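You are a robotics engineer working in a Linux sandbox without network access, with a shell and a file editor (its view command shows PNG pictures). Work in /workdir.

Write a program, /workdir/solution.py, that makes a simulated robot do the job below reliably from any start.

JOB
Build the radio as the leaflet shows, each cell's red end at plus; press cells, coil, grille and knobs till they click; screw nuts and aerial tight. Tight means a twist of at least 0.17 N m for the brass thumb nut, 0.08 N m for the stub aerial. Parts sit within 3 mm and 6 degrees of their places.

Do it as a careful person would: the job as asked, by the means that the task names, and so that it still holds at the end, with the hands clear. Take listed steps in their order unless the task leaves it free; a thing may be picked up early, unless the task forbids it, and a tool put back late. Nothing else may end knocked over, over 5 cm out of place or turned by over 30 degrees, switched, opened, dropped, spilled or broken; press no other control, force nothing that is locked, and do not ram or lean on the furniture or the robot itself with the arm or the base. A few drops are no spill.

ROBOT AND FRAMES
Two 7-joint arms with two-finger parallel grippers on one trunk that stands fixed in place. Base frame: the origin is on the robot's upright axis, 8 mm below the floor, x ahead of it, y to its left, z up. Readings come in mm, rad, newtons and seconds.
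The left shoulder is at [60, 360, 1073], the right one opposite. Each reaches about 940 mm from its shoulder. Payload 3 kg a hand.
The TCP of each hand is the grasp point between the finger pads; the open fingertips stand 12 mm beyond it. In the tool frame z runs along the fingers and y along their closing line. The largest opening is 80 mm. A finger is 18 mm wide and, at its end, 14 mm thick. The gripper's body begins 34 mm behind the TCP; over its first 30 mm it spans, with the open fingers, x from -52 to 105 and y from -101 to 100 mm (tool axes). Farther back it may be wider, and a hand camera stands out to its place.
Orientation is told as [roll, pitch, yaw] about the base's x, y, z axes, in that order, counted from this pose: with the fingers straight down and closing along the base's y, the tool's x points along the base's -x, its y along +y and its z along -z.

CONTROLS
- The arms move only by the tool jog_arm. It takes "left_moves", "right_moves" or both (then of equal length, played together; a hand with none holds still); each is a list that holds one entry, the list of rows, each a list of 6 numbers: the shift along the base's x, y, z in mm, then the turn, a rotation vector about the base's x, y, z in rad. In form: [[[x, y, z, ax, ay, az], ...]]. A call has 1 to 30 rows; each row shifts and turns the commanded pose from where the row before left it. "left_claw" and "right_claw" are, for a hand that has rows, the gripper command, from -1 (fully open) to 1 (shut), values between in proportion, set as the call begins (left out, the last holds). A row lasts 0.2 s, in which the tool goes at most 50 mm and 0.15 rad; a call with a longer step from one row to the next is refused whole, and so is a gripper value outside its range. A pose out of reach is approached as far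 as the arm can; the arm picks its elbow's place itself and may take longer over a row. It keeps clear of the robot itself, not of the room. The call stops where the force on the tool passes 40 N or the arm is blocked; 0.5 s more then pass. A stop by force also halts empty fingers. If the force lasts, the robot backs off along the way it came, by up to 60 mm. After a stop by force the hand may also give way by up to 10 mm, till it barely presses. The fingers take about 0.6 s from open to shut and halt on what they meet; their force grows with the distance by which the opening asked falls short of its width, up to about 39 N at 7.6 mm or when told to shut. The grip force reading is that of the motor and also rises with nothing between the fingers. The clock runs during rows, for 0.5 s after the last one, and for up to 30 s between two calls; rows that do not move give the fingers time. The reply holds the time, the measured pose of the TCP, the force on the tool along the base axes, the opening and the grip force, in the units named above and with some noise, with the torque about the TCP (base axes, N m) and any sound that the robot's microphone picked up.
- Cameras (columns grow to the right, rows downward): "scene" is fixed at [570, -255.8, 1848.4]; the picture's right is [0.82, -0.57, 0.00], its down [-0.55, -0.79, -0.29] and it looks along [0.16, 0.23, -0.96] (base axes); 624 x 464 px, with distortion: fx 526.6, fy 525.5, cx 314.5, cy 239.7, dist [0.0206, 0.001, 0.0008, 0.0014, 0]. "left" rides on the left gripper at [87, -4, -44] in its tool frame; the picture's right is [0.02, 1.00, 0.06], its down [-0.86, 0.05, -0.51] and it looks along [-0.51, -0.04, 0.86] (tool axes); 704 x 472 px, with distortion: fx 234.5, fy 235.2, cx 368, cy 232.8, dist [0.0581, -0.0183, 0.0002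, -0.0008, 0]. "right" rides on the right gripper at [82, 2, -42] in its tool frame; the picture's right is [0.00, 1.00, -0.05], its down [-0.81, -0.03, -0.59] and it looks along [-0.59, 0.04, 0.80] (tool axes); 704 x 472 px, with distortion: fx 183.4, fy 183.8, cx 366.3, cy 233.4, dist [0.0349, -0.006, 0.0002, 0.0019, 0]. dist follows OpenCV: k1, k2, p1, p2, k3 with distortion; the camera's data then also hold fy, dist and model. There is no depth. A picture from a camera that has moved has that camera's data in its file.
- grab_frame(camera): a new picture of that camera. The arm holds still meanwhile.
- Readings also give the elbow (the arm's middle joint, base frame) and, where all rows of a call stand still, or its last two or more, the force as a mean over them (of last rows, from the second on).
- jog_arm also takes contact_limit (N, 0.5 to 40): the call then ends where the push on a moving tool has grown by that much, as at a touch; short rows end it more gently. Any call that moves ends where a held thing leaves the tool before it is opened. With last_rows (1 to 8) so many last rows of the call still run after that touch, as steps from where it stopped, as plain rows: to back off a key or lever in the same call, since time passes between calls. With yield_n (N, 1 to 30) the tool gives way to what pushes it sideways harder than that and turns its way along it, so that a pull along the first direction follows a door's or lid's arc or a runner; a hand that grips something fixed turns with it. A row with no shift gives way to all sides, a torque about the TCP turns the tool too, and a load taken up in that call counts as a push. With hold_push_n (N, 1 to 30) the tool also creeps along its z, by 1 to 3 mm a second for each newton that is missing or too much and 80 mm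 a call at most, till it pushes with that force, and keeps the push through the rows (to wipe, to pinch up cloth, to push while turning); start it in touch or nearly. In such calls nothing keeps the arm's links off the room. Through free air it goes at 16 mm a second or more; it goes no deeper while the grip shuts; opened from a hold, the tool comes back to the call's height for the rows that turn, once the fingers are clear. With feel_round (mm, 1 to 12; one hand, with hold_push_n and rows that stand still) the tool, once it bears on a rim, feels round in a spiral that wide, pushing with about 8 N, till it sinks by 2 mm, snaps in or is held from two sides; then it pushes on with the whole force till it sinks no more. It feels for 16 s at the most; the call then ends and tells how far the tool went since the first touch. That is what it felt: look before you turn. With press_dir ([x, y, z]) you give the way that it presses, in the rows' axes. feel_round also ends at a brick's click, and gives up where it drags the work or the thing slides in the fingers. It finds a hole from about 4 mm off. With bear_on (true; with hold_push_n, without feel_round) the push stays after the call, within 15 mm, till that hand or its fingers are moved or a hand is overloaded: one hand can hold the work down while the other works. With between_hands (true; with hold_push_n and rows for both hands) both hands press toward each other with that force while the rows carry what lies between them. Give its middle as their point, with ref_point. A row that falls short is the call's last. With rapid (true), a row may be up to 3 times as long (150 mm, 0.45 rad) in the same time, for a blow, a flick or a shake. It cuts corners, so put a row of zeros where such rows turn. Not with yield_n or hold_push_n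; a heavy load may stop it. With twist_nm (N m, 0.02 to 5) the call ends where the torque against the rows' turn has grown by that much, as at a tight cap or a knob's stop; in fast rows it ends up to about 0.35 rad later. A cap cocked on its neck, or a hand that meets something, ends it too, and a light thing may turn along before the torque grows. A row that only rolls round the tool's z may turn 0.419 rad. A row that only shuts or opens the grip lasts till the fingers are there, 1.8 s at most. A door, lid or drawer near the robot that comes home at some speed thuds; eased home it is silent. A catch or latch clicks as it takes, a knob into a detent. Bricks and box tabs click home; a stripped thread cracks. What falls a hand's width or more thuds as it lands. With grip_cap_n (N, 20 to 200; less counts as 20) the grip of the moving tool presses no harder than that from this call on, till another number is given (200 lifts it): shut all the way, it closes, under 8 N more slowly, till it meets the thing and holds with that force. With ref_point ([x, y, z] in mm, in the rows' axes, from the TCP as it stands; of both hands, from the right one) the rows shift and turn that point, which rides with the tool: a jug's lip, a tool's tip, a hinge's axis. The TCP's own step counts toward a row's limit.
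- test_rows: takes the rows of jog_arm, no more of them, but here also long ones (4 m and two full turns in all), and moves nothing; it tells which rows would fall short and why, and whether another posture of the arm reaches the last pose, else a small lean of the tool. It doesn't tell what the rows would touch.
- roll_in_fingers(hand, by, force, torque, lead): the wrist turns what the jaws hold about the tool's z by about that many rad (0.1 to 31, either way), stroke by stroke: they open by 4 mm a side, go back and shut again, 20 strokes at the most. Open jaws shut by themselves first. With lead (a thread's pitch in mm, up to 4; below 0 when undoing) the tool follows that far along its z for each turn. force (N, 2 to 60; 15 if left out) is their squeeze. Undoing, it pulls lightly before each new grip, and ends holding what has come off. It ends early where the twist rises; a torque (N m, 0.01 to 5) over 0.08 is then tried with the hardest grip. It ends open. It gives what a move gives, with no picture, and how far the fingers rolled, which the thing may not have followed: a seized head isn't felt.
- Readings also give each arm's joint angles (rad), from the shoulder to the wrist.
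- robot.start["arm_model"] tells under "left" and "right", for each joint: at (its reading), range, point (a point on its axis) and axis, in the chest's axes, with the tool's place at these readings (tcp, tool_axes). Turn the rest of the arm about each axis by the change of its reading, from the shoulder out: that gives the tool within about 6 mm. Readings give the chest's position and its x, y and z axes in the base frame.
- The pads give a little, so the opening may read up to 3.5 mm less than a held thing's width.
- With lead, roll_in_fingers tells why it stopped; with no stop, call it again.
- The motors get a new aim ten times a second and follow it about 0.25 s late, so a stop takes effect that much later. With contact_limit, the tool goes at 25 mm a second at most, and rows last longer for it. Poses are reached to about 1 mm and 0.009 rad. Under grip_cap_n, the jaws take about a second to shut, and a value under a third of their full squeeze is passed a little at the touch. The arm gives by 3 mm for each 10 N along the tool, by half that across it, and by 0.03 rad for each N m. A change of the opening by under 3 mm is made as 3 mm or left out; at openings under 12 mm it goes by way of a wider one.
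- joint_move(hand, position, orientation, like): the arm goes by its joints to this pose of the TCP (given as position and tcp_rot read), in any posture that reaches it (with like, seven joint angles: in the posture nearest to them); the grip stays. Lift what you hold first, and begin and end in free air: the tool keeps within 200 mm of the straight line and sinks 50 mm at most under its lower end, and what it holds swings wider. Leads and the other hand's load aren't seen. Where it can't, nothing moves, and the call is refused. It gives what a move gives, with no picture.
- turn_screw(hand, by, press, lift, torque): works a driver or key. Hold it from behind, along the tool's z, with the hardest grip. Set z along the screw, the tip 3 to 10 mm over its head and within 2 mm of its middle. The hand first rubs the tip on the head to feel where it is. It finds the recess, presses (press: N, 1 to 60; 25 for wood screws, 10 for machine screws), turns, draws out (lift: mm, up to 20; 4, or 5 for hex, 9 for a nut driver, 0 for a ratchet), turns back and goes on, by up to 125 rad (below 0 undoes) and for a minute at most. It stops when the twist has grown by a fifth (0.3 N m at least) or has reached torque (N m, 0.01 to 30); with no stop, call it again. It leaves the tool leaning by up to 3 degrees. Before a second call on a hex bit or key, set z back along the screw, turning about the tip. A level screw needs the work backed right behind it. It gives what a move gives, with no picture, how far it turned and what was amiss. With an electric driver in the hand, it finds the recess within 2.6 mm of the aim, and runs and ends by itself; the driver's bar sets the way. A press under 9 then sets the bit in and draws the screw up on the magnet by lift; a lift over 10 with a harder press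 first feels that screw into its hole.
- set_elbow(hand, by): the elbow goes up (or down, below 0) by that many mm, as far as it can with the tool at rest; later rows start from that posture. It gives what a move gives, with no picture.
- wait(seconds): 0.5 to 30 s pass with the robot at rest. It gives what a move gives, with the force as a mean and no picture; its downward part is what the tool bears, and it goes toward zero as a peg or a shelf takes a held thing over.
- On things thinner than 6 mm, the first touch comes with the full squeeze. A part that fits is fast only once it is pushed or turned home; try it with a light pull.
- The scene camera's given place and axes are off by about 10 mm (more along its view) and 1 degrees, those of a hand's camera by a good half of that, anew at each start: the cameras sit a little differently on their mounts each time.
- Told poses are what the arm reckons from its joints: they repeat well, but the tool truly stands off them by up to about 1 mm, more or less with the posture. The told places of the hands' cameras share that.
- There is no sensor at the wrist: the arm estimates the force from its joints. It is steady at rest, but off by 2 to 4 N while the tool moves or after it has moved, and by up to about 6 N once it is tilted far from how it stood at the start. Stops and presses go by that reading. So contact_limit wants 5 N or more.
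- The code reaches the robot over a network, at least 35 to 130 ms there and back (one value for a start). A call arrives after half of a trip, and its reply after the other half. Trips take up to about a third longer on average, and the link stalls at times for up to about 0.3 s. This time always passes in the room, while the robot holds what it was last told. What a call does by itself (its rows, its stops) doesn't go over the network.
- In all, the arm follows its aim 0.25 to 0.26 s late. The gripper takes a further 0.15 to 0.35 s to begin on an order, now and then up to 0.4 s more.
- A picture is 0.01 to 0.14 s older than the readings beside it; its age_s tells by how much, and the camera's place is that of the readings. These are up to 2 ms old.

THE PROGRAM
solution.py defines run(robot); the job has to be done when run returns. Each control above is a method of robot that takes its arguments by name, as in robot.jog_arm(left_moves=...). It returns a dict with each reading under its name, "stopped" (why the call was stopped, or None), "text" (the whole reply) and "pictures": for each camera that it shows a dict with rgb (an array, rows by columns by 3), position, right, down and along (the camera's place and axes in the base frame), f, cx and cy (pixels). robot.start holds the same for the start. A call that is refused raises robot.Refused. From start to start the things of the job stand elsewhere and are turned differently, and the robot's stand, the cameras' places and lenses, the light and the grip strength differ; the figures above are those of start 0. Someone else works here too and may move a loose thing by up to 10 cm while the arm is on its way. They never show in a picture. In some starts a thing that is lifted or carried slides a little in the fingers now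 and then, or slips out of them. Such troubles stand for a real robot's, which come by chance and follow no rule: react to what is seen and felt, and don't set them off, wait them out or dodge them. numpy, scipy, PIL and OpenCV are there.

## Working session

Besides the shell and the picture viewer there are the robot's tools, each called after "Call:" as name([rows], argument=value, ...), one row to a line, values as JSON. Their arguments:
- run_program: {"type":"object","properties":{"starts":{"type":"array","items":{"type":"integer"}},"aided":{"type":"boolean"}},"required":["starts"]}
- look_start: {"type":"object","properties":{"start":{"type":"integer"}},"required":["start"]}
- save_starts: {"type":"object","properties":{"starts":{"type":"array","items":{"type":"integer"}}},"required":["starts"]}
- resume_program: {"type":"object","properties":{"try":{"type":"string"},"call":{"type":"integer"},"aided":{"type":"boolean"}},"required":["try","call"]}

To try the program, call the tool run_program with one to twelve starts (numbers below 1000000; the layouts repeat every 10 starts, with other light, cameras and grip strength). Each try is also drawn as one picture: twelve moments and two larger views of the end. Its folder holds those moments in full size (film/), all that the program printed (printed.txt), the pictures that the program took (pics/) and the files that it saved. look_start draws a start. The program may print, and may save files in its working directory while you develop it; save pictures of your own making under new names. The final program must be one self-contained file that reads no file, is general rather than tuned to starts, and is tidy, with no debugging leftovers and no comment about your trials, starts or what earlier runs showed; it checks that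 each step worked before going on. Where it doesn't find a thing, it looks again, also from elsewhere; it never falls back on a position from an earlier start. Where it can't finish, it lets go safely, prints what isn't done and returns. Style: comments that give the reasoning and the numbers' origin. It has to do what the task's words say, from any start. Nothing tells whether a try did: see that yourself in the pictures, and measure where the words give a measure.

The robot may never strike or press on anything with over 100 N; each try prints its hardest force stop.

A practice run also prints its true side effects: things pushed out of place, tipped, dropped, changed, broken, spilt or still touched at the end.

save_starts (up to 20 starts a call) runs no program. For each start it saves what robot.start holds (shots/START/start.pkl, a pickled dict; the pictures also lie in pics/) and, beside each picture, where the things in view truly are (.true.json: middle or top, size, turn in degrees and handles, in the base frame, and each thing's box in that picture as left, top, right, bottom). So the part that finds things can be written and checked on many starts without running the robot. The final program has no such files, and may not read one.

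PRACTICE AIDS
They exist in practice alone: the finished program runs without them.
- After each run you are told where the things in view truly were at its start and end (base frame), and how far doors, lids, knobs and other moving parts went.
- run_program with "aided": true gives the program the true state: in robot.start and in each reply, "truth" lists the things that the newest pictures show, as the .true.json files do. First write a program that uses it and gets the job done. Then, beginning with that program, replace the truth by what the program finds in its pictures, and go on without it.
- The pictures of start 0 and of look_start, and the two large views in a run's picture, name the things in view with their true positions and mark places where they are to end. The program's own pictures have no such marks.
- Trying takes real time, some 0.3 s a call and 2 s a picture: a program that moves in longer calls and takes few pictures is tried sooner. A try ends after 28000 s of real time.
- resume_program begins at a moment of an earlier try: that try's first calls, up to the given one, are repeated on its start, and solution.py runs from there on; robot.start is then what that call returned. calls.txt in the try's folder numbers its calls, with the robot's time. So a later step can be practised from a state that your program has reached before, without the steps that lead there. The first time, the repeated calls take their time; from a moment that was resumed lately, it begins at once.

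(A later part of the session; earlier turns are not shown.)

```bash
cd /workdir && cat src/p3_vision.py
```

```text
# ---------------------------------------------------------------- pictures


def edge_floor(brightness):
    """The change per pixel that an edge must pass: the grain plus the streaks of the bench."""
    return 2 + 0.03 * brightness


# Colours as logarithms against the bench's own, which cancels light and colour cast: the mean
# and the spread of (brightness, red less green, blue less green), measured on the parts.
PAINTS = {
    "bench": ((-0.05, 0.0, 0.0), (0.3, 0.07, 0.045)),
    "scuff": ((0.17, 0.17, -0.03), (0.15, 0.06, 0.06)),
    "black": ((-1.0, 0.15, 0.1), (0.5, 0.07, 0.07)),
    "steel": ((0.1, 0.17, 0.12), (0.22, 0.06, 0.06)),
    "pale": ((0.7, 0.22, 0.03), (0.18, 0.06, 0.1)),
    "brown": ((-0.7, 0.36, 0.04), (0.45, 0.07, 0.06)),
    "blue": ((-0.25, -0.15, 0.63), (0.3, 0.2, 0.17)),
    "green": ((-0.35, -0.42, -0.22), (0.3, 0.18, 0.08)),
    "brass": ((-0.1, 0.33, -0.4), (0.45, 0.09, 0.13)),
    "copper": ((-0.45, 0.65, -0.28), (0.4, 0.16, 0.15)),
    "red": ((-0.2, 1.1, 0.03), (0.4, 0.25, 0.18)),
    "purple": ((0.08, 0.4, 0.62), (0.4, 0.13, 0.18)),
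}
LABEL = {paint: index for index, paint in enumerate(PAINTS)}
UNSEEN = 255


class Lens:
    """What has been learnt about one hand's camera."""

    def __init__(self):
        self.mount = np.eye(4)  # the true camera in the told camera's axes
        self.bias = np.zeros(3)  # how far this arm's readings lie from the mean of both arms'
        self.bench_colour = None


class View:
    """A picture of a hand's camera, with the places of camera and tool."""

    def __init__(self, picture, lens, tool, opening):
        self.lens, self.tool = lens, tool
        told = frame(picture["position"] - lens.bias)
        axes = np.array([picture["right"], picture["down"], picture["along"]], float)
        told[:3, :3] = Rotation.from_matrix(axes.T).as_matrix()
        self.on_tool = inv(tool) @ told
        self.focal = np.array([picture["f"], picture.get("fy", picture["f"])])
        self.centre = np.array([picture["cx"], picture["cy"]])
        self.dist = np.array(picture.get("dist", np.zeros(5)), float)
        self.image = cv2.GaussianBlur(picture["rgb"].astype(np.float32), (0, 0), 0.6)
        self.shape = np.array(self.image.shape[1::-1])
        self.hand_solids = gripper(round(opening))
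        self.others = []  # (key, solids, pose) of the things known to stand in the picture

    @property
    def camera(self):
        return self.tool @ self.on_tool @ self.lens.mount

    def pixels(self, points):
        """Where points, given in the camera's axes, show."""
        depth = np.maximum(points[..., 2], 1.0)
        x, y = np.clip(points[..., 0] / depth, -2.6, 2.6), np.clip(points[..., 1] / depth, -1.9, 1.9)
        k1, k2, p1, p2, k3 = self.dist
        r = x * x + y * y
        stretch = 1 + r * (k1 + r * (k2 + r * k3))
        bent = np.stack([x * stretch + 2 * p1 * x * y + p2 * (r + 2 * x * x),
                         y * stretch + 2 * p2 * x * y + p1 * (r + 2 * y * y)], -1)
        return bent * self.focal + self.centre

    def project(self, points):
        return self.pixels(apply(inv(self.camera), points))

    def in_picture(self, points):
        local = apply(inv(self.camera), points)
        pixels = self.pixels(local)
        # The lens formula folds back beyond about 60 degrees off the axis (tangent 1.7).
        return pixels, (length(local[:, :2]) < 1.7 * local[:, 2]) & np.all((pixels > 6) & (pixels < self.shape - 7), 1)

    def sees(self, points, but=None):
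        """Whether points are in the picture and hidden neither by the hand nor by other things."""
        seen = self.in_picture(points)[1]
        # Margins: the hand's outline is rough; an edge close to another thing's is unsafe.
        for solids, pose, margin in [(self.hand_solids, self.tool, 1.5)] + [
                (solids, pose, 0.5) for key, solids, pose in self.others if key is not but]:
            back = inv(pose)
            seen[seen] = ~hidden(solids, apply(back, self.camera[:3, 3]), apply(back, points[seen]), margin)
        return seen

    def labels(self):
        """The likeliest paint of each pixel."""
        red, green, blue = np.log((self.image + 8) / (self.lens.bench_colour + 8)).transpose(2, 0, 1)
        measures = ((red + green + blue) / 3, red - green, blue - green)
        costs = [sum(((measure - m) / s) ** 2 / 2 + float(np.log(s)) for measure, m, s in zip(measures, *paint))
                 for paint in PAINTS.values()]
        return np.argmin(costs, 0).astype(np.uint8)

    def paints_at(self, points):
        """The label that shows at each point; UNSEEN behind the fingers or outside the picture."""
        pixels, seen = self.in_picture(points)
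        back = inv(self.tool)
        seen[seen] = ~hidden(self.hand_solids, apply(back, self.camera[:3, 3]), apply(back, points[seen]), 1.5)
        columns, rows = np.round(pixels[seen]).astype(int).T
        labels = np.full(len(points), UNSEEN, np.uint8)
        labels[seen] = self.labels[rows, columns]
        return labels

    def edge_maps(self):
        """For 8 directions, how clearly an edge runs across it within a pixel of each place."""
        smooth = cv2.GaussianBlur(self.image, (0, 0), 0.6)
        dx, dy = (cv2.Sobel(smooth, cv2.CV_32F, *order) / 8 for order in ((1, 0), (0, 1)))
        xx, xy, yy = (np.einsum("ijk,ijk->ij", a, b) for a, b in ((dx, dx), (dx, dy), (dy, dy)))
        total = xx + yy + edge_floor(length(cv2.blur(smooth, (7, 7)))) ** 2
        maps = []
        for angle in np.arange(8) * np.pi / 8:
            c, s = float(np.cos(angle)), float(np.sin(angle))
            clear = ((c * c * xx + 2 * c * s * xy + s * s * yy) / total) ** 2
            maps.append(cv2.GaussianBlur((255 * clear).astype(np.uint8), (0, 0), 0.8))
        return np.array(maps)

    def sample(self, pixels, image=None):
        image = self.image if image is None else image
        count = pixels.size // 2
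        # OpenCV takes at most 32767 points in a row, so they are laid out in a block.
        block = np.resize(pixels.astype(np.float32), (count // 1024 + 1, 1024, 2))
        values = cv2.remap(image, block, None, cv2.INTER_LINEAR, borderMode=cv2.BORDER_REPLICATE)
        return values.reshape((-1,) + image.shape[2:])[:count].reshape(pixels.shape[:-1] + image.shape[2:])


# ---------------------------------------------------------------- fitting models to edges


class Outline:
    """The edges of a model that one view should show, and the edges found near them."""

    def __init__(self, view, solids, pose, key=None):
        self.view = view
        eye = apply(inv(pose), view.camera[:3, 3])
        step = max(1.2, 2.5 * length(eye) / view.focal[0])  # a point every 2.5 pixels
        parts = [solid.edge_points(eye, step) for solid in solids if solid.edges]
        self.points, self.ways = (np.vstack(column) for column in zip(*parts))
        self.owner = np.concatenate([[i] * len(part[0]) for i, part in enumerate(parts)])
        keep = ~hidden(solids, eye, self.points)
        keep[keep] = view.sees(apply(pose, self.points[keep]), key)
        # An edge that is seen end on has no direction in the picture.
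        keep &= np.abs(np.sum(unit(self.points - eye) * self.ways, 1)) < 0.95
        self.points, self.ways, self.owner = self.points[keep], self.ways[keep], self.owner[keep]

    def pixels(self, in_camera):
        return self.view.pixels(apply(in_camera, self.points))

    def lay(self, in_camera):
        self.start = self.pixels(in_camera)
        self.along = unit(self.view.pixels(apply(in_camera, self.points + 0.1 * self.ways)) - self.start)
        self.across = self.along[:, ::-1] * (1, -1)

    def profile(self, in_camera, reach):
        """Samples the change of colour across each edge, reach pixels to both sides."""
        self.lay(in_camera)
        offsets = np.arange(-np.ceil(reach) - 1, np.ceil(reach) + 1.1, 0.5)
        line = self.start[:, None] + offsets[:, None] * self.across[:, None]
        colour = sum(self.view.sample(line + shift * self.along[:, None]) for shift in (-1.2, 0, 1.2)) / 3
        change = colour[:, 2:] - colour[:, :-2]
        self.offsets, self.change = offsets[1:-1], length(change)
        self.floor = edge_floor(length(colour.mean(1)))[:, None]

    def match(self, in_camera, reach):
        """Picks for each point the best edge near it."""
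        self.profile(in_camera, reach)
        before, here, after = self.change[:, :-2], self.change[:, 1:-1], self.change[:, 2:]
        offsets = self.offsets[1:-1] + 0.25 * (after - before) / np.maximum(2 * here - before - after, 1e-6)
        strength = np.where((here >= before) & (here > after), here ** 2 / (here ** 2 + self.floor ** 2), 0)
        merit = strength * np.sqrt(here) * np.exp(-0.5 * np.clip(offsets / (0.6 * reach), -9, 9) ** 2)
        best = (np.arange(len(merit)), merit.argmax(1))
        self.weight = strength[best]
        self.miss = np.where(self.weight > 0, offsets[best], 0)

    def shifts(self, in_camera):
        return np.sum((self.pixels(in_camera) - self.start) * self.across, 1)


def seek_edges(outlines, placer, ranges, values):
    """Tries a grid of values, each within its range, for the best agreement of edges.

    Over so short a way the pixels move about in proportion to the values.
    """
    values, free = np.array(values, float), np.flatnonzero(ranges)
    nudged = [placer(values + np.eye(len(values))[i] * ranges[i] * 0.01) for i in free]
    slopes = []
    for index, (outline, pose) in enumerate(zip(outlines, placer(values))):
        outline.lay(pose)
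        slopes.append(np.array([(outline.pixels(poses[index]) - outline.start) * 100 for poses in nudged]))
    # Grid steps of about 2 pixels, as wide as an edge shows in the maps.
    travel = np.sqrt(np.mean(np.sum(np.concatenate(slopes, 1) ** 2, 2), 1))
    counts = np.ceil(travel / 2)
    while np.prod(2 * counts + 1) > 60000:
        counts = np.ceil(counts * 0.9 - 0.5)
    grid = np.stack(np.meshgrid(*[np.linspace(-1, 1, int(2 * n + 1)) for n in counts]), -1).reshape(-1, len(free))
    score = np.zeros(len(grid))
    stride = 1 + sum(len(outline.points) for outline in outlines) // 350
    for outline, slope in zip(outlines, slopes):
        maps, (wide, high) = outline.view.edge_maps, outline.view.shape
        way = np.round(np.arctan2(outline.across[:, 1], outline.across[:, 0]) * 8 / np.pi).astype(int) % 8
        for i in range(0, len(way), stride):
            x, y = (outline.start[i] + 0.5 + grid @ slope[:, i]).astype(int).T
            score += maps[way[i]][np.clip(y, 0, high - 1), np.clip(x, 0, wide - 1)]
    values[free] += grid[score.argmax()] * np.array(ranges)[free]
    return values


def solve_edges(outlines, placer, spreads, values, widths):
    """One step of robust least squares toward the edges that the outlines have matched.

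    placer(values) gives the model's pose in each outline's camera; spreads tell how far each
    value may plausibly be from 0. Returns the values and the share of the edges found there.
    """
    def shifts(at):
        return np.concatenate([outline.shifts(pose) for outline, pose in zip(outlines, placer(at))])

    spreads, now = np.array(spreads, float), shifts(values)
    slopes = np.array([(shifts(values + nudge) - now) * 1e3 for nudge in np.diag(spreads * 1e-3)]).T
    miss = np.concatenate([outline.miss for outline in outlines]) - now
    weight = np.concatenate([outline.weight for outline in outlines])
    step = np.zeros(len(values))
    for width in widths:
        trust = weight / (1 + ((miss - slopes @ step) / width) ** 2)
        step = np.linalg.solve(slopes.T @ (slopes * trust[:, None]) + np.eye(len(values)),
                               slopes.T @ (trust * miss) - values / spreads)
    support = weight * (np.abs(miss - slopes @ step) < 1.0)
    return values + step * spreads, float(support.sum() / (len(support) + 3))


def fit_edges(outlines, placer, spreads, values, reaches):
    """Moves values until the outlines lie on the pictures' edges, looking ever less far."""
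    values, support = np.array(values, float), 0.0
    for reach in reaches:
        for outline, pose in zip(outlines, placer(values)):
            outline.match(pose, reach)
        values, support = solve_edges(outlines, placer, spreads, values, np.array([0.6, 0.4, 0.3, 0.3]) * reach)
    return values, support


def moved(pose, values):
    """The pose shifted along its own axes, then turned about its z and, with 6 values, tipped."""
    return pose @ frame(values[:3], (*(values[4:6] if len(values) > 4 else (0, 0)), values[3]))


def fit_model(views, solids, pose, ranges, spreads, key=None, axes=None):
    """The pose near this one at which the model agrees best with the views, and its support.

    ranges tell how far to search and spreads how far off it may plausibly be: along x, y, z
    and about z, x, y of axes (if none are given, the model's own).
    """
    axes = pose if axes is None else axes
    values, support, offset = np.zeros(len(spreads)), 0.0, inv(axes) @ pose
    for stage, reaches in enumerate(((3, 2), (2, 1.5, 1.5))):
        outlines = [Outline(view, solids, moved(axes, values) @ offset, key) for view in views]
        outlines = [outline for outline in outlines if len(outline.points) > 8]
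        if not outlines:
            return pose, 0.0
        cameras = [inv(outline.view.camera) for outline in outlines]

        def placer(at):
            return [camera @ moved(axes, at) @ offset for camera in cameras]

        if stage == 0 and np.any(ranges):
            values = seek_edges(outlines, placer, np.r_[ranges, np.zeros(len(values) - len(ranges))], values)
        values, support = fit_edges(outlines, placer, spreads, values, reaches)
    return moved(axes, values) @ offset, support


def calibrate(views, shell):
    """Finds how one hand's camera truly sits, from views of the back shell from all round.

    Returns the camera's correction, the shell's pose as that arm reckons it, and the support.
    """
    solids, outlines = MODELS["back"], []
    for view in views:
        # A camera sits up to 7 mm off, so at first each view gets a pose of the shell of its own.
        pose, support = fit_model([view], solids, shell, (11, 11, 9, 0.03), (9, 9, 9, 0.05, 0.003, 0.003))
        if support > 0.3:
            outlines.append(Outline(view, solids, pose))
            outlines[-1].match(inv(view.camera) @ pose, 1.5)
    if len(outlines) < 3:
        return np.eye(4), shell, 0.0

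    def placer(at):
        return [inv(outline.view.camera @ frame(at[4:7], at[7:])) @ moved(shell, at[:4]) for outline in outlines]

    spreads, values = (20, 20, 20, 0.1, 4, 4, 4, 0.01, 0.01, 0.01), np.zeros(10)
    for widths in ((20, 10, 5), (4, 2, 1)):
        values, _ = solve_edges(outlines, placer, spreads, values, widths)
    outlines = [Outline(view, solids, moved(shell, values[:4])) for view in views]
    outlines = [outline for outline in outlines if len(outline.points) > 8]
    values, support = fit_edges(outlines, placer, spreads, values, (3, 2, 1.5, 1.5))
    return frame(values[4:7], values[7:]), moved(shell, values[:4]), support


# ---------------------------------------------------------------- finding parts


@functools.cache
def painted_points(kind):
    """For each paint of a part, points spread over it and their outward directions."""
    found, step = {}, np.clip(OUTLINES[kind].radius / 10, 3.5, 10)
    for solid in MODELS[kind]:
        points, outward, on_top = solid.face_points(step)
        for paint, which in zip(solid.paint, (~on_top, on_top)):
            if paint:
                found.setdefault(paint, []).append(np.c_[points, outward][which])
    return {paint: np.hsplit(np.vstack(rows), 2) for paint, rows in found.items()}


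def paints_facing(kind, eye):
    """For each paint, the points on it that show from eye, and not at a grazing angle."""
    for paint, (points, outward) in painted_points(kind).items():
        points = points[np.sum(unit(eye - points) * outward, 1) > 0.35]
        yield paint, points[~hidden(MODELS[kind], eye, points)]


@functools.cache
def marks_of(kind):
    """(paint, points, weight): where a part shows each paint from above, and a ring where it doesn't."""
    # From straight above, the aerial shows next to nothing.
    eye = np.array([2000.0 if kind == "aerial" else 0, 0, 2000])
    marks = [(paint, points) for paint, points in paints_facing(kind, eye) if len(points)]
    paint, points = max(marks, key=lambda mark: len(mark[1]))
    rim, outward = OUTLINES[kind].rim(0, OUTLINES[kind].radius / 6)
    ring = rim + (3 + OUTLINES[kind].radius / 10) * outward + UP * points[:, 2].mean()
    weights = np.sqrt([len(mark[1]) for mark in marks])
    return [(*mark, weight) for mark, weight in zip(marks, weights / weights.sum())] + [(paint, ring, -1.2)]


class Ground:
    """A patch of the bench as a grid, and the paints that some views show over it."""

    def __init__(self, views, low, high, level, step):
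        self.views, self.level, self.step = views, level, step
        self.points = np.stack(np.meshgrid(np.arange(low[0], high[0], step), np.arange(low[1], high[1], step),
                                           [level], indexing="ij"), -1)[:, :, 0]
        self.labels = functools.cache(self.labels)
        self.share = functools.cache(self.share)

    def labels(self, height):
        points = self.points.reshape(-1, 3) + UP * height
        return np.array([view.paints_at(points).reshape(self.points.shape[:2]) for view in self.views])

    def share(self, paint, height):
        """For each place, which share of the views that see it show this paint."""
        labels = self.labels(height)
        return ((labels == LABEL[paint]).sum(0) / ((labels != UNSEEN).sum(0) + 0.2)).astype(np.float32)

    def likely_poses(self, kind, count, where=True):
        """The poses at which the part's colours fit best, one for each place."""
        outline, (rows, columns) = OUTLINES[kind], self.points.shape[:2]
        turns = 1 if outline.is_round else int(np.pi * outline.radius / (1.5 * self.step)) * 2
        yaws, pad = np.arange(turns) * 2 * np.pi / turns, int(outline.radius / self.step) + 8
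        scores = np.zeros((turns, rows, columns), np.float32)
        for paint, points, weight in marks_of(kind):
            heights = np.round((points[:, 2] + REST.get(kind, 0)) / 4.5) * 4.5
            for height in np.unique(heights):
                share = np.pad(self.share(paint, height), pad) * np.float32(weight / len(points))
                for score, yaw in zip(scores, yaws):
                    cells = np.round(apply(flat(0, 0, 0, yaw), points[heights == height]) / self.step).astype(int)
                    for i, j, _ in cells + pad:
                        score += share[i:i + rows, j:j + columns]
        # The floor, the leaflet and the next table show such colours too, but have no bench round them.
        around = cv2.GaussianBlur(self.share("bench", 0), (0, 0), outline.radius / self.step)
        best, poses = scores.max(0) * np.clip(4 * around, 0.4, 1) * where, []
        while len(poses) < count and best.max() > 0.2:
            i, j = np.unravel_index(best.argmax(), best.shape)
            poses.append(raised(flat(*self.points[i, j], yaws[scores[:, i, j].argmax()]), REST.get(kind, 0)))
            best[length(self.points - self.points[i, j]) < 1.3 * outline.size.min() + 4] = 0
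        return poses


def colour_fit(views, kind, pose, key=None):
    """How well the views show the part's paints where they should, from 0 to 1."""
    hits = {paint: [] for paint in painted_points(kind)}
    for view in views:
        for paint, points in paints_facing(kind, apply(inv(pose), view.camera[:3, 3])):
            points = apply(pose, points)
            hits[paint].extend(view.paints_at(points[view.sees(points, key)]) == LABEL[paint])
    # Each paint counts alike, unless hardly any of it is in sight.
    weights = [len(row) / (len(row) + 10) for row in hits.values()]
    return float(np.dot(weights, [sum(row) / (len(row) + 1) for row in hits.values()]) / (sum(weights) + 1e-3))


def examine(views, kind, pose, reach, key=None, flips=False):
    """Fits a part that lies within reach mm of this pose. Returns its pose and the fit's quality."""
    outline, results = OUTLINES[kind], []
    turn = 0 if outline.is_round else min(0.25, reach / outline.radius)
    for flip in (0, np.pi) if flips and kind in FLIPPED else (0,):
        fitted, support = fit_model(views, MODELS[kind], pose @ flat(0, 0, 0, flip), (reach, reach, 0, turn),
                                    (reach + 2, reach + 2, 0.7, 2 * turn + 0.01 * (not outline.is_round) + 1e-6), key)
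        results.append((fitted, support * colour_fit(views, kind, fitted, key)))
    return max(results, key=lambda result: result[1])


# ---------------------------------------------------------------- finding a part that has fallen


def orientations(kind):
    """All the ways in which a part may lie, in steps of about 12 mm at its rim."""
    outline = OUTLINES[kind]
    step, steepest = min(0.4, 12 / outline.radius), 0.5 if kind == "front" else np.pi / 2 if kind in REST else np.pi
    for tilt in np.linspace(0, steepest, round(steepest / step) + 1):
        cone, circle = (spaced(0, 2 * np.pi, step / max(sine, 1e-3)) for sine in (np.sin(tilt), 1))
        yaws, spins = (cone, (0,)) if outline.is_round else (circle, LENGTHWISE if kind in REST else cone)
        for yaw, spin in itertools.product(yaws, spins):
            yield flat(0, 0, 0, yaw) @ frame(turn=(0, tilt, 0)) @ flat(0, 0, 0, spin)


def paint_votes(view, paint, points):
    """2 where a point shows in this paint, 0 where in another, 1 where the view can't tell."""
    known = np.zeros(view.labels.shape, np.uint8)
    for _, solids, pose in view.others:
        for solid in solids:
            corners = apply(pose @ solid.pose, np.vstack([solid.rim(level, 6)[0] for level in (0, 1)]))
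            pixels, seen = view.in_picture(corners)
            if paint in solid.paint and seen.any():
                cv2.fillConvexPoly(known, cv2.convexHull(np.round(pixels).astype(np.int32)), 1)
    labels = view.paints_at(points)
    explained = view.sample(view.project(points), cv2.dilate(known, np.ones((3, 3), np.uint8)))
    return np.where(labels == LABEL[paint], 2 - explained, labels == UNSEEN).astype(np.uint8)


def tumbled_poses(views, kind, place, reach, count):
    """The poses, at any tilt and up to 75 mm over a place on the bench, at which a part's colours fit best."""
    outline = OUTLINES[kind]
    step = np.clip(outline.radius / 8, 3, 8)
    pad, wide, high = (int(size / step) + 1 for size in (outline.radius, reach, 75))
    ranges = [np.arange(-pad, high + pad)] + [np.arange(-wide - pad, wide + pad)] * 2
    cells = np.stack(np.meshgrid(*ranges, indexing="ij"), -1).reshape(-1, 3)[:, [1, 2, 0]]
    # In the flattened block, a shift in space is a shift of the index, which makes the sums fast.
    strides = np.array([len(ranges[2]), 1, len(ranges[2]) ** 2])
    inner = np.flatnonzero((np.abs(cells[:, :2]).max(1) < wide) & (cells[:, 2] > 0) & (cells[:, 2] < high))
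    first, span = inner[0], inner[-1] + 1 - inner[0]
    votes = [(unit(view.camera[:3, 3] - place), points - outline.middle, outward,
              paint_votes(view, paint, place + step * cells))
             for view in views for paint, (points, outward) in painted_points(kind).items()]
    found = []
    for turn in orientations(kind):
        total, used = np.zeros(span, np.uint16), 0
        for eye, points, outward, vote in votes:
            facing = points[outward @ (turn[:3, :3].T @ eye) > 0.4]
            # Small patches of a paint tell much, so they count by the root of their size.
            picks = np.linspace(0, len(facing) - 1, min(len(facing), int(2 * np.sqrt(len(facing))))).astype(int)
            for offset in np.round(apply(turn, facing[picks]) / step).astype(int) @ strides + first:
                total += vote[offset:offset + span]
            used += len(picks)
        best = inner[total[inner - first].argmax()]
        found.append((total[best - first] / (used + 3), frame(place + step * cells[best]) @ turn))
    poses = []
    for _, pose in sorted(found, key=lambda entry: -entry[0]):
        if len(poses) < count and not any(length(pose[:3, 3] - other[:3, 3]) < 10 and
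                                          length(turn_between(pose, other)) < 18 / outline.radius for other in poses):
            poses.append(pose)
    return [pose @ frame(-outline.middle) for pose in poses]


def examine_tumbled(views, kind, pose, reach, key=None):
    """Like examine, for a part that may be off in height and tilt as well."""
    outline = OUTLINES[kind]
    turns = np.array([not outline.is_round, kind not in REST, True]) * 1.5 / outline.radius
    pose, support = fit_model(views, MODELS[kind], pose, reach * np.r_[1, 1, 1, turns],
                              (reach + 1) * np.r_[1, 1, 1, turns + 1e-6], key, pose @ frame(outline.middle))
    if kind in REST:  # a rod is the same all round, so its y is laid level
        pose = pose @ frame(turn=(-np.arctan2(pose[2, 1], pose[2, 2]), 0, 0))
    return pose, support * colour_fit(views, kind, pose, key)
```

```bash
cd /workdir && cat src/p4_motion.py src/p5_bench.py
```

```text
# ---------------------------------------------------------------- arms

SIDE = {"left": 1, "right": -1}
SHOULDER = {hand: np.array([60.0, 360.0 * side, 1073.0]) for hand, side in SIDE.items()}
FINGERS_DOWN = np.diag([-1.0, 1.0, -1.0, 1.0])
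# From the arm model: the wrist lies 207 mm behind the TCP and 88 mm aside, and at most 719 mm
# from the shoulder. Exact work stays further inside, since a straight arm feels forces badly.
WRIST_BACK, WRIST_ASIDE = 207.0, 88.0
FULL_STRETCH, EASY_STRETCH = 715.0, 704.0
# The last joint runs from -3.65 to 2.08 rad; 0.2 rad is kept in hand at both ends.
TWIST_MIDDLE, TWIST_RANGE = -0.785, 2.66


def tool_pose(xyz, heading, lean=0.0):
    """The hand with its camera looking toward heading and the fingers leaning that way."""
    return flat(*xyz, heading) @ frame(turn=(0, -lean, 0)) @ FINGERS_DOWN


def heading_of(tool):
    return float(np.arctan2(-tool[0, 1], tool[1, 1]))


def bearing(hand, point):
    return float(np.arctan2(point[1] - SHOULDER[hand][1], point[0] - SHOULDER[hand][0]))


def twist_of(hand, tool):
    """About what the last joint reads at this pose, counted from the middle of its range."""
    return wrap(SIDE[hand] * (heading_of(tool) - bearing(hand, tool[:3, 3])) - TWIST_MIDDLE)


def wrist_of(hand, tool):
    axis = tool[:3, 2]
    joint = tool[:3, 3] - WRIST_BACK * axis
    outward = joint - SHOULDER[hand]
    return joint - WRIST_ASIDE * unit(outward - axis * (outward @ axis))


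def stretch_of(hand, tool):
    return length(wrist_of(hand, tool) - SHOULDER[hand])


def in_reach(hand, tool, stretch=EASY_STRETCH):
    return 330 < stretch_of(hand, tool) < stretch and abs(twist_of(hand, tool)) < TWIST_RANGE


def within_reach(hand, tool, stretch=EASY_STRETCH):
    """The pose, drawn in toward the shoulder as far as is needed."""
    tool = tool.copy()
    for _ in range(100):
        if stretch_of(hand, tool) >= stretch:
            tool[:2, 3] += 3 * unit(SHOULDER[hand][:2] - tool[:2, 3])
    return tool


def path_between(hand, start, end, step, swing=0.14):
    """Poses along a straight line, with the hand turning the way its last joint allows."""
    before, after = heading_of(start), heading_of(end)
    turn = (SIDE[hand] * (twist_of(hand, end) - twist_of(hand, start))
            + bearing(hand, end[:3, 3]) - bearing(hand, start[:3, 3]))
    if abs(wrap(after - before)) < 0.3:
        turn = wrap(after - before)
    lean = turn_between(flat(0, 0, 0, -before) @ start, flat(0, 0, 0, -after) @ end)
    shift = end[:3, 3] - start[:3, 3]
    count = int(np.ceil(max(length(shift) / step, (abs(turn) + length(lean)) / swing, 1e-6)))
    poses = []
    for share in np.arange(1, count + 1) / count:
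        pose = flat(0, 0, 0, before + share * turn) @ frame(turn=share * lean) @ flat(0, 0, 0, -before) @ start
        pose[:3, 3] = start[:3, 3] + share * shift
        poses.append(pose)
    return poses


class Arms:
    """Both arms with their cameras. Rows count from the commanded pose, so that is kept."""

    def __init__(self, robot):
        self.robot = robot
        self.state = robot.start
        self.lenses = {hand: Lens() for hand in SIDE}
        self.aim = {hand: self.pose(hand) for hand in SIDE}
        self.snaps = 0  # how often a part has been heard to snap home

    def pose(self, hand):
        pose = frame(self.state[hand + "_position"] - self.lenses[hand].bias)
        pose[:3, :3] = Rotation.from_euler("xyz", self.state[hand + "_tcp_rot"]).as_matrix()
        return pose @ FINGERS_DOWN

    def opening(self, hand):
        return self.state[hand + "_opening"]

    def force(self, hand):
        return np.array(self.state[hand + "_wrist_force"])

    def call(self, control, **arguments):
        reply = getattr(self.robot, control)(**arguments)
        if "left_position" in reply:
            self.state = reply
        self.snaps += len(re.findall("heard:.*(snap|click)", reply["text"]))
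        return reply

    def jog(self, hand, poses, **options):
        """Runs the hand through these poses, a row each. Returns why it stopped, or None."""
        for first in range(0, len(poses), 30):
            rows, last = [], self.aim[hand]
            for pose in poses[first:first + 30]:
                rows.append([float(value) for value in np.r_[pose[:3, 3] - last[:3, 3], turn_between(last, pose)]])
                last = pose
            reply = self.call("jog_arm", **{hand + "_moves": [rows]}, **options)
            stop = reply["stopped"] or ("out of reach" if "out of reach" in reply["text"] else None)
            self.aim[hand] = self.pose(hand) if stop or "hold_push_n" in options else last
            if stop:
                return stop
        return None

    def move(self, hand, *goals, step=45.0, swing=0.14, **options):
        poses, last = [], self.aim[hand]
        for goal in goals:
            poses += path_between(hand, last, goal, step, swing)
            last = goal
        return self.jog(hand, poses, **options)

    def settle(self, hand, goal, within=0.35):
        """Brings the measured pose close to goal; the joints move in steps of up to 1 mm."""
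        for _ in range(5):
            now = self.pose(hand)
            miss, turn = goal[:3, 3] - now[:3, 3], turn_between(now, goal)
            if length(miss[:2]) < within and abs(miss[2]) < 1.0 and length(turn) < 0.012:
                break
            aim = frame(turn=0.5 * turn) @ self.aim[hand]
            aim[:3, 3] = self.aim[hand][:3, 3] + 0.8 * miss
            if self.jog(hand, path_between(hand, self.aim[hand], aim, 20) + [aim]):
                break

    def set_opening(self, hand, opening):
        """Opens or shuts the fingers; a row that does nothing else lasts till they are there."""
        self.jog(hand, [self.aim[hand]], **{hand + "_claw": float(np.clip(1 - opening / 40, -1, 1))})
        return self.opening(hand)

    def roll(self, hand, **options):
        """Turns what lies between the fingers stroke by stroke. Returns why that stopped, if it did."""
        stop = self.call("roll_in_fingers", hand=hand, **options)["stopped"]
        self.aim[hand] = self.pose(hand)
        return stop or ""

    def rebase(self, hand, bias, views):
        """Takes bias off all that this arm reads from now on, and off the views that it has taken."""
        self.lenses[hand].bias = self.lenses[hand].bias + bias
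        self.aim[hand] = frame(-bias) @ self.aim[hand]
        for view in views:
            view.tool = frame(-bias) @ view.tool

    def look(self, hand):
        # A picture is up to 0.14 s older than the readings, so the arm has to be at rest first.
        self.jog(hand, [self.aim[hand]])
        picture = self.call("grab_frame", camera=hand)["pictures"][hand]
        # Small errors add up in the count of the commanded pose; at rest the readings put it right.
        now = self.pose(hand)
        if length(now[:3, 3] - self.aim[hand][:3, 3]) > 2 or length(turn_between(now, self.aim[hand])) > 0.02:
            self.aim[hand] = now
        return View(picture, self.lenses[hand], self.pose(hand), self.opening(hand))


# ---------------------------------------------------------------- what lies on the bench

KIT = ["back", "front", "coil", "cell", "cell", "choke", "speaker", "blue board", "green board",
       "nut", "nut", "grille", "red knob", "white knob", "aerial"]
WORK_AREA = np.array([(440, -520), (1040, 460)])  # all that the arms can get at
USUAL_LEVEL = 731.0  # only a first guess at the bench's height, good to about 10 mm
SURE = 0.33  # true parts fit with a quality of 0.4 to 0.85


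class Trouble(Exception):
    """A step didn't work out."""


@functools.cache
def skin_of(kind):
    return np.vstack([solid.face_points(3 if solid.radius < 60 else 5)[0] for solid in MODELS[kind]])


def clearance(solids, pose, points, cap=20.0):
    """How far these solids stay from the points, up to cap."""
    reach = max(length(solid.middle) + solid.radius for solid in solids) + cap
    local, least = apply(inv(pose), points[np.abs(points - pose[:3, 3]).max(1) < reach]), cap
    for solid in solids:
        near = local[np.sum((local - solid.middle) ** 2, 1) < (solid.radius + least) ** 2]
        if len(near):
            least = min(least, solid.distance(near).min())
    return least


def gap(kind, pose, points):
    """How far the points lie from a part's outline, seen from above."""
    outline = OUTLINES[kind]
    local = np.abs(apply(inv(flat(*pose[:3, 3], yaw_of(pose))), points)[:, :2])
    if outline.is_round:
        return length(local) - outline.size[0]
    return length(np.maximum(local - outline.size, 0)) + np.minimum((local - outline.size).max(1), 0)


def footprint(kind, pose):
    """Points along a part's outline."""
    return apply(pose, OUTLINES[kind].rim(0, 8)[0])


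def nearest_views(views, kind, pose, key=None):
    """The three nearest of the views in which nothing hides the middle of the part's top."""
    top = apply(pose, [OUTLINES[kind].middle + UP * OUTLINES[kind].height / 2])
    return sorted((view for view in views if view.sees(top, key)[0]),
                  key=lambda view: length(view.camera[:3, 3] - top[0]))[:3]


class Thing:
    """A part of the kit. It lies on the bench, or rides on a hand or on the back shell."""

    def __init__(self, kind, pose):
        self.kind, self.solids, self.outline = kind, MODELS[kind], OUTLINES[kind]
        self.local, self.carrier, self.fitted = pose, None, False

    @property
    def pose(self):
        return self.carrier() @ self.local if self.carrier else self.local

    @property
    def place(self):
        return self.pose[:3, 3]

    def put(self, pose, carrier=None):
        self.local, self.carrier = inv(carrier()) @ pose if carrier else pose, carrier


class Bench:
    """Keeps track of the things by the hands' cameras."""

    def __init__(self, arms):
        self.arms, self.things, self.level = arms, [], USUAL_LEVEL
        self.ground, self.bare, self.clutter = None, None, np.zeros((0, 3))

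    def cloud(self, *but):
        """Points on all the things."""
        return np.vstack([np.zeros((0, 3))] + [apply(thing.pose, skin_of(thing.kind))
                                               for thing in self.things if thing not in but])

    def look(self, hand):
        return self.furnish([self.arms.look(hand)])[0]

    def furnish(self, views):
        """Tells the views what stands in the way."""
        for view in views:
            view.others = [(thing, thing.solids, thing.pose) for thing in self.things]
        return views

    def learn_colour(self, views):
        """The bench fills most of the work area, so the median there is its colour."""
        points = np.array([(x, y, self.level) for x in range(570, 930, 6) for y in range(-380, 380, 6)])
        views[0].lens.bench_colour = np.median(np.vstack(
            [view.sample(view.project(points[view.sees(points)])) for view in views]), 0)

    def search(self, views, kinds, area=WORK_AREA):
        """Looks for a part for each entry of kinds where no known thing lies. Returns what it found."""
        found, grounds = [], {step: Ground(views, *area, self.level, step) for step in (3, 8)}
        for kind in sorted(set(kinds)):
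            ground = grounds[8 if OUTLINES[kind].radius > 100 else 3]
            free = np.ones(ground.points.shape[:2], bool)
            for thing in self.things:
                if not thing.carrier:
                    free &= gap(thing.kind, thing.pose, ground.points.reshape(-1, 3)).reshape(free.shape) > 3
            for pose in ground.likely_poses(kind, kinds.count(kind) + 3, free):
                found.append((kind, *examine(nearest_views(views, kind, pose), kind, pose, ground.step + 2, flips=True)))
        wanted, taken = list(kinds), []
        for kind, pose, quality in sorted(found, key=lambda entry: -entry[2]):
            apart = all(gap(thing.kind, thing.pose, pose[None, :3, 3])[0] > 3 for thing in taken)
            if quality > SURE and kind in wanted and apart:
                wanted.remove(kind)
                taken.append(Thing(kind, pose))
        return taken

    def refit(self, views, thing, reach):
        """Measures a thing again where it should be. Returns whether it is there."""
        pose, quality = examine(views, thing.kind, thing.pose, reach, thing)
        if quality > SURE:
            thing.put(pose, thing.carrier)
        return quality > SURE

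    def review(self, views):
        """Strikes off the loose things that the views don't show in their places, and finds what is missing."""
        for thing in [thing for thing in self.things if not thing.carrier and thing.kind != "back"]:
            near = nearest_views(self.furnish(views), thing.kind, thing.pose, thing)
            if near and not self.refit(near, thing, 4):
                self.things.remove(thing)
        # The front shell comes first, since it hides much and small parts could be taken for its holes.
        for kinds in (KIT[1:2], KIT[2:]):
            wanted = [kind for kind in self.missing() if kind in kinds]
            if wanted:
                self.things += self.search(self.furnish(views), wanted)
        self.map_ground(views)

    def missing(self):
        return list((collections.Counter(KIT) - collections.Counter(thing.kind for thing in self.things)).elements())

    def map_ground(self, views):
        """Notes where the bench is bare, and where other things (the leaflet, tools) stand."""
        ground = self.ground = Ground(views, *WORK_AREA, self.level, 5)
        points, shape = ground.points.reshape(-1, 3), ground.points.shape[:2]
        bare = sum(ground.share(paint, 0) for paint in ("bench", "scuff")) > 0.3
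        for thing in self.things:
            # A part also hides a strip of the bench beside it.
            bare |= gap(thing.kind, thing.pose, points).reshape(shape) < (28 if thing.kind == "front" else 12)
        bare = cv2.medianBlur(bare.astype(np.uint8), 3)
        # Specks on the floor or the next table aren't bench: that is the one large patch.
        _, patches, stats, _ = cv2.connectedComponentsWithStats(bare, connectivity=4)
        self.bare = patches == 1 + stats[1:, cv2.CC_STAT_AREA].argmax()
        # What lies behind the bench's front edge and isn't bare is taken to rise as steeply as
        # the leaflet, which leans back by 20 degrees.
        covered = np.maximum.accumulate(self.bare, 0) & ~self.bare
        depth = cv2.distanceTransform(covered.astype(np.uint8), cv2.DIST_L2, 3) * ground.step
        self.clutter = ground.points[covered] + np.outer(np.minimum(20 + 2.7 * depth[covered], 250), UP)

    def bare_round(self, points):
        """How far the bare bench reaches round each point."""
        depth = cv2.distanceTransform(np.pad(self.bare, 1).astype(np.uint8), cv2.DIST_L2, 3) * self.ground.step
        cells = np.round((points[:, :2] - WORK_AREA[0]) / self.ground.step).astype(int) + 1
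        return depth[tuple(np.clip(cells, 0, np.array(depth.shape) - 1).T)]
```

```bash
cd /workdir && cat src/p6_hands.py
```

```text
# ---------------------------------------------------------------- handling

PARKED = {hand: tool_pose((450, 470 * side, 1020), 0) for hand, side in SIDE.items()}
OTHER = {"left": "right", "right": "left"}
ALL_ROUND = np.arange(24) * np.pi / 12
LENGTHWISE, CROSSWISE = (0, np.pi), (np.pi / 2, -np.pi / 2)
TIP = 12.0  # the fingertips stand this far beyond the TCP
PLAY = 12.0  # the fingers come down this much wider than the part
# How each part is held to be fitted: (the TCP in the part's frame, headings, the part's width).
# The heights keep the fingertips off the bench and the seat, and the hand's body, 34 mm behind
# the TCP, over the posts, the shafts and the aerial.
BOARD_GRIP = [((0, 0, 23), LENGTHWISE + CROSSWISE, 18)]
GRIPS = {
    "coil": [((0, 0, 6.5), LENGTHWISE, 15.3)],
    "cell": [((0, 0, 5.5), LENGTHWISE, 17.3)],
    "choke": [((x, 0, 26), LENGTHWISE, 24) for x in (-4, 4)] + [((0, 0, 26), CROSSWISE, 28)],
    "speaker": [((0, 0, 28), ALL_ROUND, 56)],
    "blue board": BOARD_GRIP,
    "green board": BOARD_GRIP,
    "front": [((0, 20, 42), LENGTHWISE, 24)],
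    "nut": [((0, 0, 15), ALL_ROUND, 25)],
    "grille": [((0, 0, 19), ALL_ROUND, 56)],
    "red knob": [((0, 0, 16), ALL_ROUND, 24)],
    "white knob": [((0, 0, 16), ALL_ROUND, 32)],
    "aerial": [((0, 0, 44), ALL_ROUND, 11.5)],
}
# Further ways that do for setting a part down elsewhere: by the ends, or by the shaft.
SPARE_GRIPS = {
    "coil": [((0, 0, 9), CROSSWISE, 52)],
    "cell": [((0, 0, 8), CROSSWISE, 65)],
    "blue board": [((0, 0, 38), ALL_ROUND, 6)],
    "green board": [((0, 0, 38), ALL_ROUND, 6)],
}
# With the camera uppermost, the fingers can lean outward by 0.8 rad, which adds 90 mm of reach.
LEANS = (-0.25, -0.45, -0.65, -0.8)

Grip = collections.namedtuple("Grip", "hand local width")  # local: the tool in the part's frame


def grips_for(hand, ways, leans=(0,)):
    return [Grip(hand, tool_pose(np.array(point) + UP * 3 * abs(lean), heading, lean), width)
            for point, headings, width in ways for heading in headings for lean in leans]


@functools.cache
def hand_corners(opening):
    return np.vstack([apply(solid.pose, solid.rim(level, 12)[0]) for solid in whole_hand(opening) for level in (0, 1)])


def cheapest(options, cost):
    """The option of the least cost and that cost; None if all are infinite."""
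    costs = [cost(option) for option in options]
    return (options[int(np.argmin(costs))], min(costs)) if min(costs, default=np.inf) < np.inf else (None, np.inf)


class Hands:
    """What the hands can do with a thing."""

    def __init__(self, robot):
        self.arms = Arms(robot)
        self.bench = Bench(self.arms)
        self.held = {hand: None for hand in SIDE}
        self.held_opening, self.taken_from = {}, {}

    # ---- choosing poses

    def room(self, tool, opening, cloud):
        """How far the hand stays from the cloud and, counted fivefold, from the bench."""
        over_bench = apply(tool, hand_corners(round(opening)))[:, 2].min() - self.bench.level
        return min(clearance(whole_hand(opening), tool, cloud, 12), 5 * over_bench)

    def cost(self, hand, tool, opening, cloud, stretch=EASY_STRETCH):
        """How awkward a pose is; infinite where it can't be taken."""
        room = self.room(tool, opening, cloud) if in_reach(hand, tool, stretch) else 0
        if room < 1:
            return np.inf
        crowded = 10 - clearance(whole_hand(opening), tool, self.bench.clutter, 10)
        return (10 / room + 0.3 * crowded + max(0, stretch_of(hand, tool) - 690) / 8
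                + 0.1 * twist_of(hand, tool) ** 2)

    def taking_cost(self, grip, pose, cloud, stretch=EASY_STRETCH):
        return self.cost(grip.hand, pose @ grip.local, min(grip.width + PLAY, 80), cloud, stretch)

    # ---- getting about

    def go(self, hand, *goals, **options):
        stop = self.arms.move(hand, *goals, **options)
        if stop:
            raise Trouble(f"the {hand} arm was stopped: {stop}")

    def is_clear(self, hand, tool, cloud):
        """Whether the hand and its load may pass here. The arm lags, and a load may slide down."""
        load = self.held[hand]
        if self.room(tool, self.arms.opening(hand), cloud) < 10:
            return False
        return not load or (clearance(load.solids, tool @ load.local, cloud, 14) >= 14 and
                            (tool @ load.local)[2, 3] - REST.get(load.kind, 0) > self.bench.level + 14)

    def travel(self, hand, goal):
        """Goes to goal over everything, and no higher than that takes, so that a slip does little harm."""
        self.park(OTHER[hand], goal)
        arms, cloud = self.arms, np.vstack([self.bench.cloud(self.held[hand]), self.bench.clutter])
        start = arms.aim[hand]
        if length(goal[:2, 3] - start[:2, 3]) < 6 and length(turn_between(start, goal)) < 0.1:
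            return self.go(hand, goal)
        path, heights = [start] + path_between(hand, start, goal, 12, 0.1), []
        for pose in path:
            lift = next((lift for lift in range(0, 200, 8) if self.is_clear(hand, raised(pose, lift), cloud)), 200)
            heights.append(pose[2, 3] + lift)
        # Rising begins and sinking ends 36 mm wide of what is in the way, at a slope of 1 at most.
        steps = np.abs(np.arange(len(path))[:, None] - np.arange(len(path)))
        lifts = np.array(heights) - [pose[2, 3] for pose in path]
        heights = np.where(lifts > 0, heights - 12 * np.maximum(steps - 3, 0), 0).max(1)
        path = [within_reach(hand, raised(pose, max(0, height - pose[2, 3])), FULL_STRETCH)
                for pose, height in zip(path, heights)]
        for leg in (path[:1], path[2:-1:2] + path[-1:], [goal]):
            if length(leg[-1][:3, 3] - arms.aim[hand][:3, 3]) > 0.5 or len(leg) > 1:
                self.go(hand, *leg, swing=0.145)

    def park(self, hand, unless=None):
        """Takes the hand out of the way; with unless, only if the other isn't on its way to park."""
        if unless is not PARKED[OTHER[hand]] and length(self.arms.aim[hand][:3, 3] - PARKED[hand][:3, 3]) > 20:
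            self.travel(hand, PARKED[hand])

    def look_from(self, hand, tool):
        self.travel(hand, within_reach(hand, tool))
        return self.bench.look(hand)

    def lower(self, hand, depth, step=1.5):
        """Goes straight down by depth or till it touches. Returns whether it touched."""
        stop = self.arms.move(hand, raised(self.arms.aim[hand], -depth), step=step, contact_limit=6)
        if stop and "as much as was asked" not in stop:
            raise Trouble(f"the {hand} arm was stopped: {stop}")
        return bool(stop)

    def push(self, hand, force, rows=6, **options):
        """Presses straight down with this force for a few still rows."""
        return self.arms.jog(hand, [self.arms.aim[hand]] * rows, hold_push_n=force, press_dir=[0, 0, -1], **options)

    # ---- taking and leaving

    def approach(self, thing, grip):
        """Measures the thing from close by, ending with the fingers just over it."""
        arms, bench, hand = self.arms, self.bench, grip.hand
        top = thing.outline.middle[2] + thing.outline.height / 2
        over = 25 if thing.outline.radius > 100 else max(20, top - grip.local[2, 3] + TIP + 8)
        views = []
        for height, reach in ((over + 70, 6), (over, 2)):
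            self.travel(hand, within_reach(hand, raised(thing.pose @ grip.local, height), FULL_STRETCH))
            if not views and abs(arms.opening(hand) - min(grip.width + 30, 80)) > 4:
                arms.set_opening(hand, grip.width + 30)
            views.append(bench.look(hand))
            if not bench.refit(views[-1:], thing, reach):
                self.lose(thing)
        bench.refit(views, thing, 0)

    def lose(self, thing):
        self.bench.things.remove(thing)
        raise Trouble(f"the {thing.kind} isn't where it was")

    def pinch(self, thing, grip):
        """Brings the fingers down round the thing and shuts them."""
        arms, hand = self.arms, grip.hand
        self.approach(thing, grip)
        goal = thing.pose @ grip.local
        arms.set_opening(hand, grip.width + PLAY)
        self.go(hand, within_reach(hand, raised(goal, arms.aim[hand][2, 3] - goal[2, 3]), FULL_STRETCH))
        # A touch within 2.5 mm of the goal is the bench, whose height is known to about 1 mm.
        if arms.move(hand, goal, step=4, contact_limit=7) and arms.pose(hand)[2, 3] > goal[2, 3] + 3.5:
            raise Trouble(f"the fingers met something on the way down to the {thing.kind}")
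        arms.settle(hand, raised(goal, max(0, arms.aim[hand][2, 3] - goal[2, 3])), 0.7)
        held = arms.set_opening(hand, 0)
        # The pads give, so the opening reads up to 3.5 mm less than the width.
        if not max(grip.width - 4, 1) < held < grip.width + 2:
            arms.set_opening(hand, grip.width + PLAY)
            raise Trouble(f"the fingers shut to {held} mm on the {thing.kind}")

    def take(self, thing, grip):
        self.pinch(thing, grip)
        self.taken_from[grip.hand] = thing.pose
        # The fingers bring the thing to their middle and square to their faces.
        local = inv(grip.local)
        local[[0, 2], 3] = (inv(self.arms.pose(grip.hand)) @ thing.pose)[[0, 2], 3]
        thing.local, thing.carrier = local, functools.partial(self.arms.pose, grip.hand)
        self.held[grip.hand], self.held_opening[grip.hand] = thing, self.arms.opening(grip.hand)

    def has_slipped(self, hand):
        """Whether the fingers have shut further, as they do when the thing has left them."""
        return self.arms.opening(hand) < 0.6 * self.held_opening[hand]

    def check_hold(self, hand, view):
        """Measures how the thing sits in the fingers, where it may have slid down."""
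        thing, level = self.held[hand], flat(*view.tool[:3, 3], heading_of(view.tool))
        if self.has_slipped(hand):
            raise Trouble(f"the {thing.kind} has slipped out of the fingers")
        fits = [fit_model([view], thing.solids, raised(thing.pose, -slid), ranges, spreads, thing, level)
                for slid, ranges, spreads in ((0, (), (0.4, 0.3, 0.4, 0.01, 0.002, 0.005)),
                                              (5, (1.5, 0, 7), (0.5, 0.3, 5, 0.01, 0.002, 0.01)),
                                              (4, (4, 0, 7, 0, 0, 0.25), (4, 0.5, 5, 0.02, 0.01, 0.2)))]
        # The simplest account of the picture wins unless another fits clearly better.
        pose, _ = fits[int(np.argmax([support - 0.04 * i for i, (_, support) in enumerate(fits)]))]
        thing.put(pose, thing.carrier)

    def release(self, hand, play, carrier=None):
        thing, pose = self.held[hand], self.held[hand].pose
        self.arms.set_opening(hand, self.arms.opening(hand) + play)
        self.held[hand] = None
        thing.put(pose, carrier)

    def set_down(self, hand, pose):
        """Stands the held thing on the bench."""
        thing = self.held[hand]
        self.travel(hand, raised(pose @ inv(thing.local), 16))
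        self.check_hold(hand, self.bench.look(hand))
        goal = pose @ inv(thing.local)
        self.go(hand, raised(goal, self.arms.aim[hand][2, 3] - goal[2, 3]))
        self.lower(hand, self.arms.aim[hand][2, 3] - goal[2, 3] + 2, 2)
        self.release(hand, PLAY)
        thing.put(flat(*thing.place[:2], pose[2, 3], yaw_of(thing.pose)))
        self.go(hand, within_reach(hand, raised(self.arms.aim[hand], thing.outline.height + 10), FULL_STRETCH))

    def put_back(self, hand):
        """Stands the held thing where it was taken from or, if that is on the radio, on a free spot."""
        thing = self.held[hand]
        pose, cloud = self.taken_from[hand], self.bench.cloud(thing)
        if pose[2, 3] - REST.get(thing.kind, 0) > self.bench.level + 3 or clearance(thing.solids, pose, cloud) < 3:
            grip = Grip(hand, inv(thing.local), self.arms.opening(hand))
            pose = self.resting_place(thing, grip, [hand], [], cloud)
        if pose is None:
            raise Trouble(f"there is no room to put the {thing.kind} down")
        self.set_down(hand, pose)

    # ---- making room

    def handling_grips(self, thing):
        """The grips by which a thing can be moved, the leaning ones only if it lies far out."""
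        ways = GRIPS[thing.kind] + SPARE_GRIPS.get(thing.kind, [])
        grips = [grip for hand in SIDE for grip in grips_for(hand, ways)]
        if not any(in_reach(grip.hand, thing.pose @ grip.local) for grip in grips):
            grips = [grip for hand in SIDE for grip in grips_for(hand, SPARE_GRIPS.get(thing.kind, ways), LEANS)]
        return grips

    def free_spots(self, thing, keep_out):
        """Places for the thing on the bare bench, the near and roomy ones first."""
        spots = np.array([(x, y, self.bench.level + REST.get(thing.kind, 0))
                          for x in range(480, 860, 15) for y in range(-420, 421, 15)])
        taken = [(other.kind, other.pose) for other in self.bench.things if other is not thing] + keep_out
        room = np.min([gap(kind, pose, spots) for kind, pose in taken] + [self.bench.bare_round(spots)], 0)
        room -= length(thing.outline.size) if not thing.outline.is_round else thing.outline.size[0]
        order = np.argsort(length(spots - thing.place) - 8 * np.minimum(room, 35))
        return spots[order][room[order] > 12]

    def shift(self, thing, hands, keep_out=()):
        """Moves a thing to where one of these hands can take it upright."""
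        cloud = self.bench.cloud(thing)
        grips = self.handling_grips(thing)
        costs = [self.taking_cost(grip, thing.pose, cloud, FULL_STRETCH) for grip in grips]
        for hand in sorted(SIDE, key=lambda hand: length(thing.place - SHOULDER[hand])):
            grip, _ = cheapest([pair for pair in zip(grips, costs) if pair[0].hand == hand], lambda pair: pair[1])
            pose = grip and self.resting_place(thing, grip[0], hands, list(keep_out), cloud)
            if pose is not None:
                self.take(thing, grip[0])
                return self.set_down(hand, pose)
        raise Trouble(f"there is no way to move the {thing.kind}")

    def resting_place(self, thing, grip, hands, keep_out, cloud):
        """A pose on the bench that this grip can leave the thing in, and one of hands take it from."""
        later = [way for hand in hands for way in grips_for(hand, GRIPS[thing.kind])]
        spots = [spot for spot in self.free_spots(thing, keep_out)
                 if any(in_reach(hand, tool_pose(spot, 0), EASY_STRETCH - 12) for hand in hands)]
        for spot in spots[:60]:
            for turn in (0, 0.8, -0.8, 1.6, -1.6):
                pose = flat(*spot, yaw_of(thing.pose) + turn)
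                if (self.taking_cost(grip, pose, cloud) < 4 and
                        any(self.taking_cost(way, pose, cloud) < 3 for way in later[::1 + len(later) // 12])):
                    return pose
        return None
```

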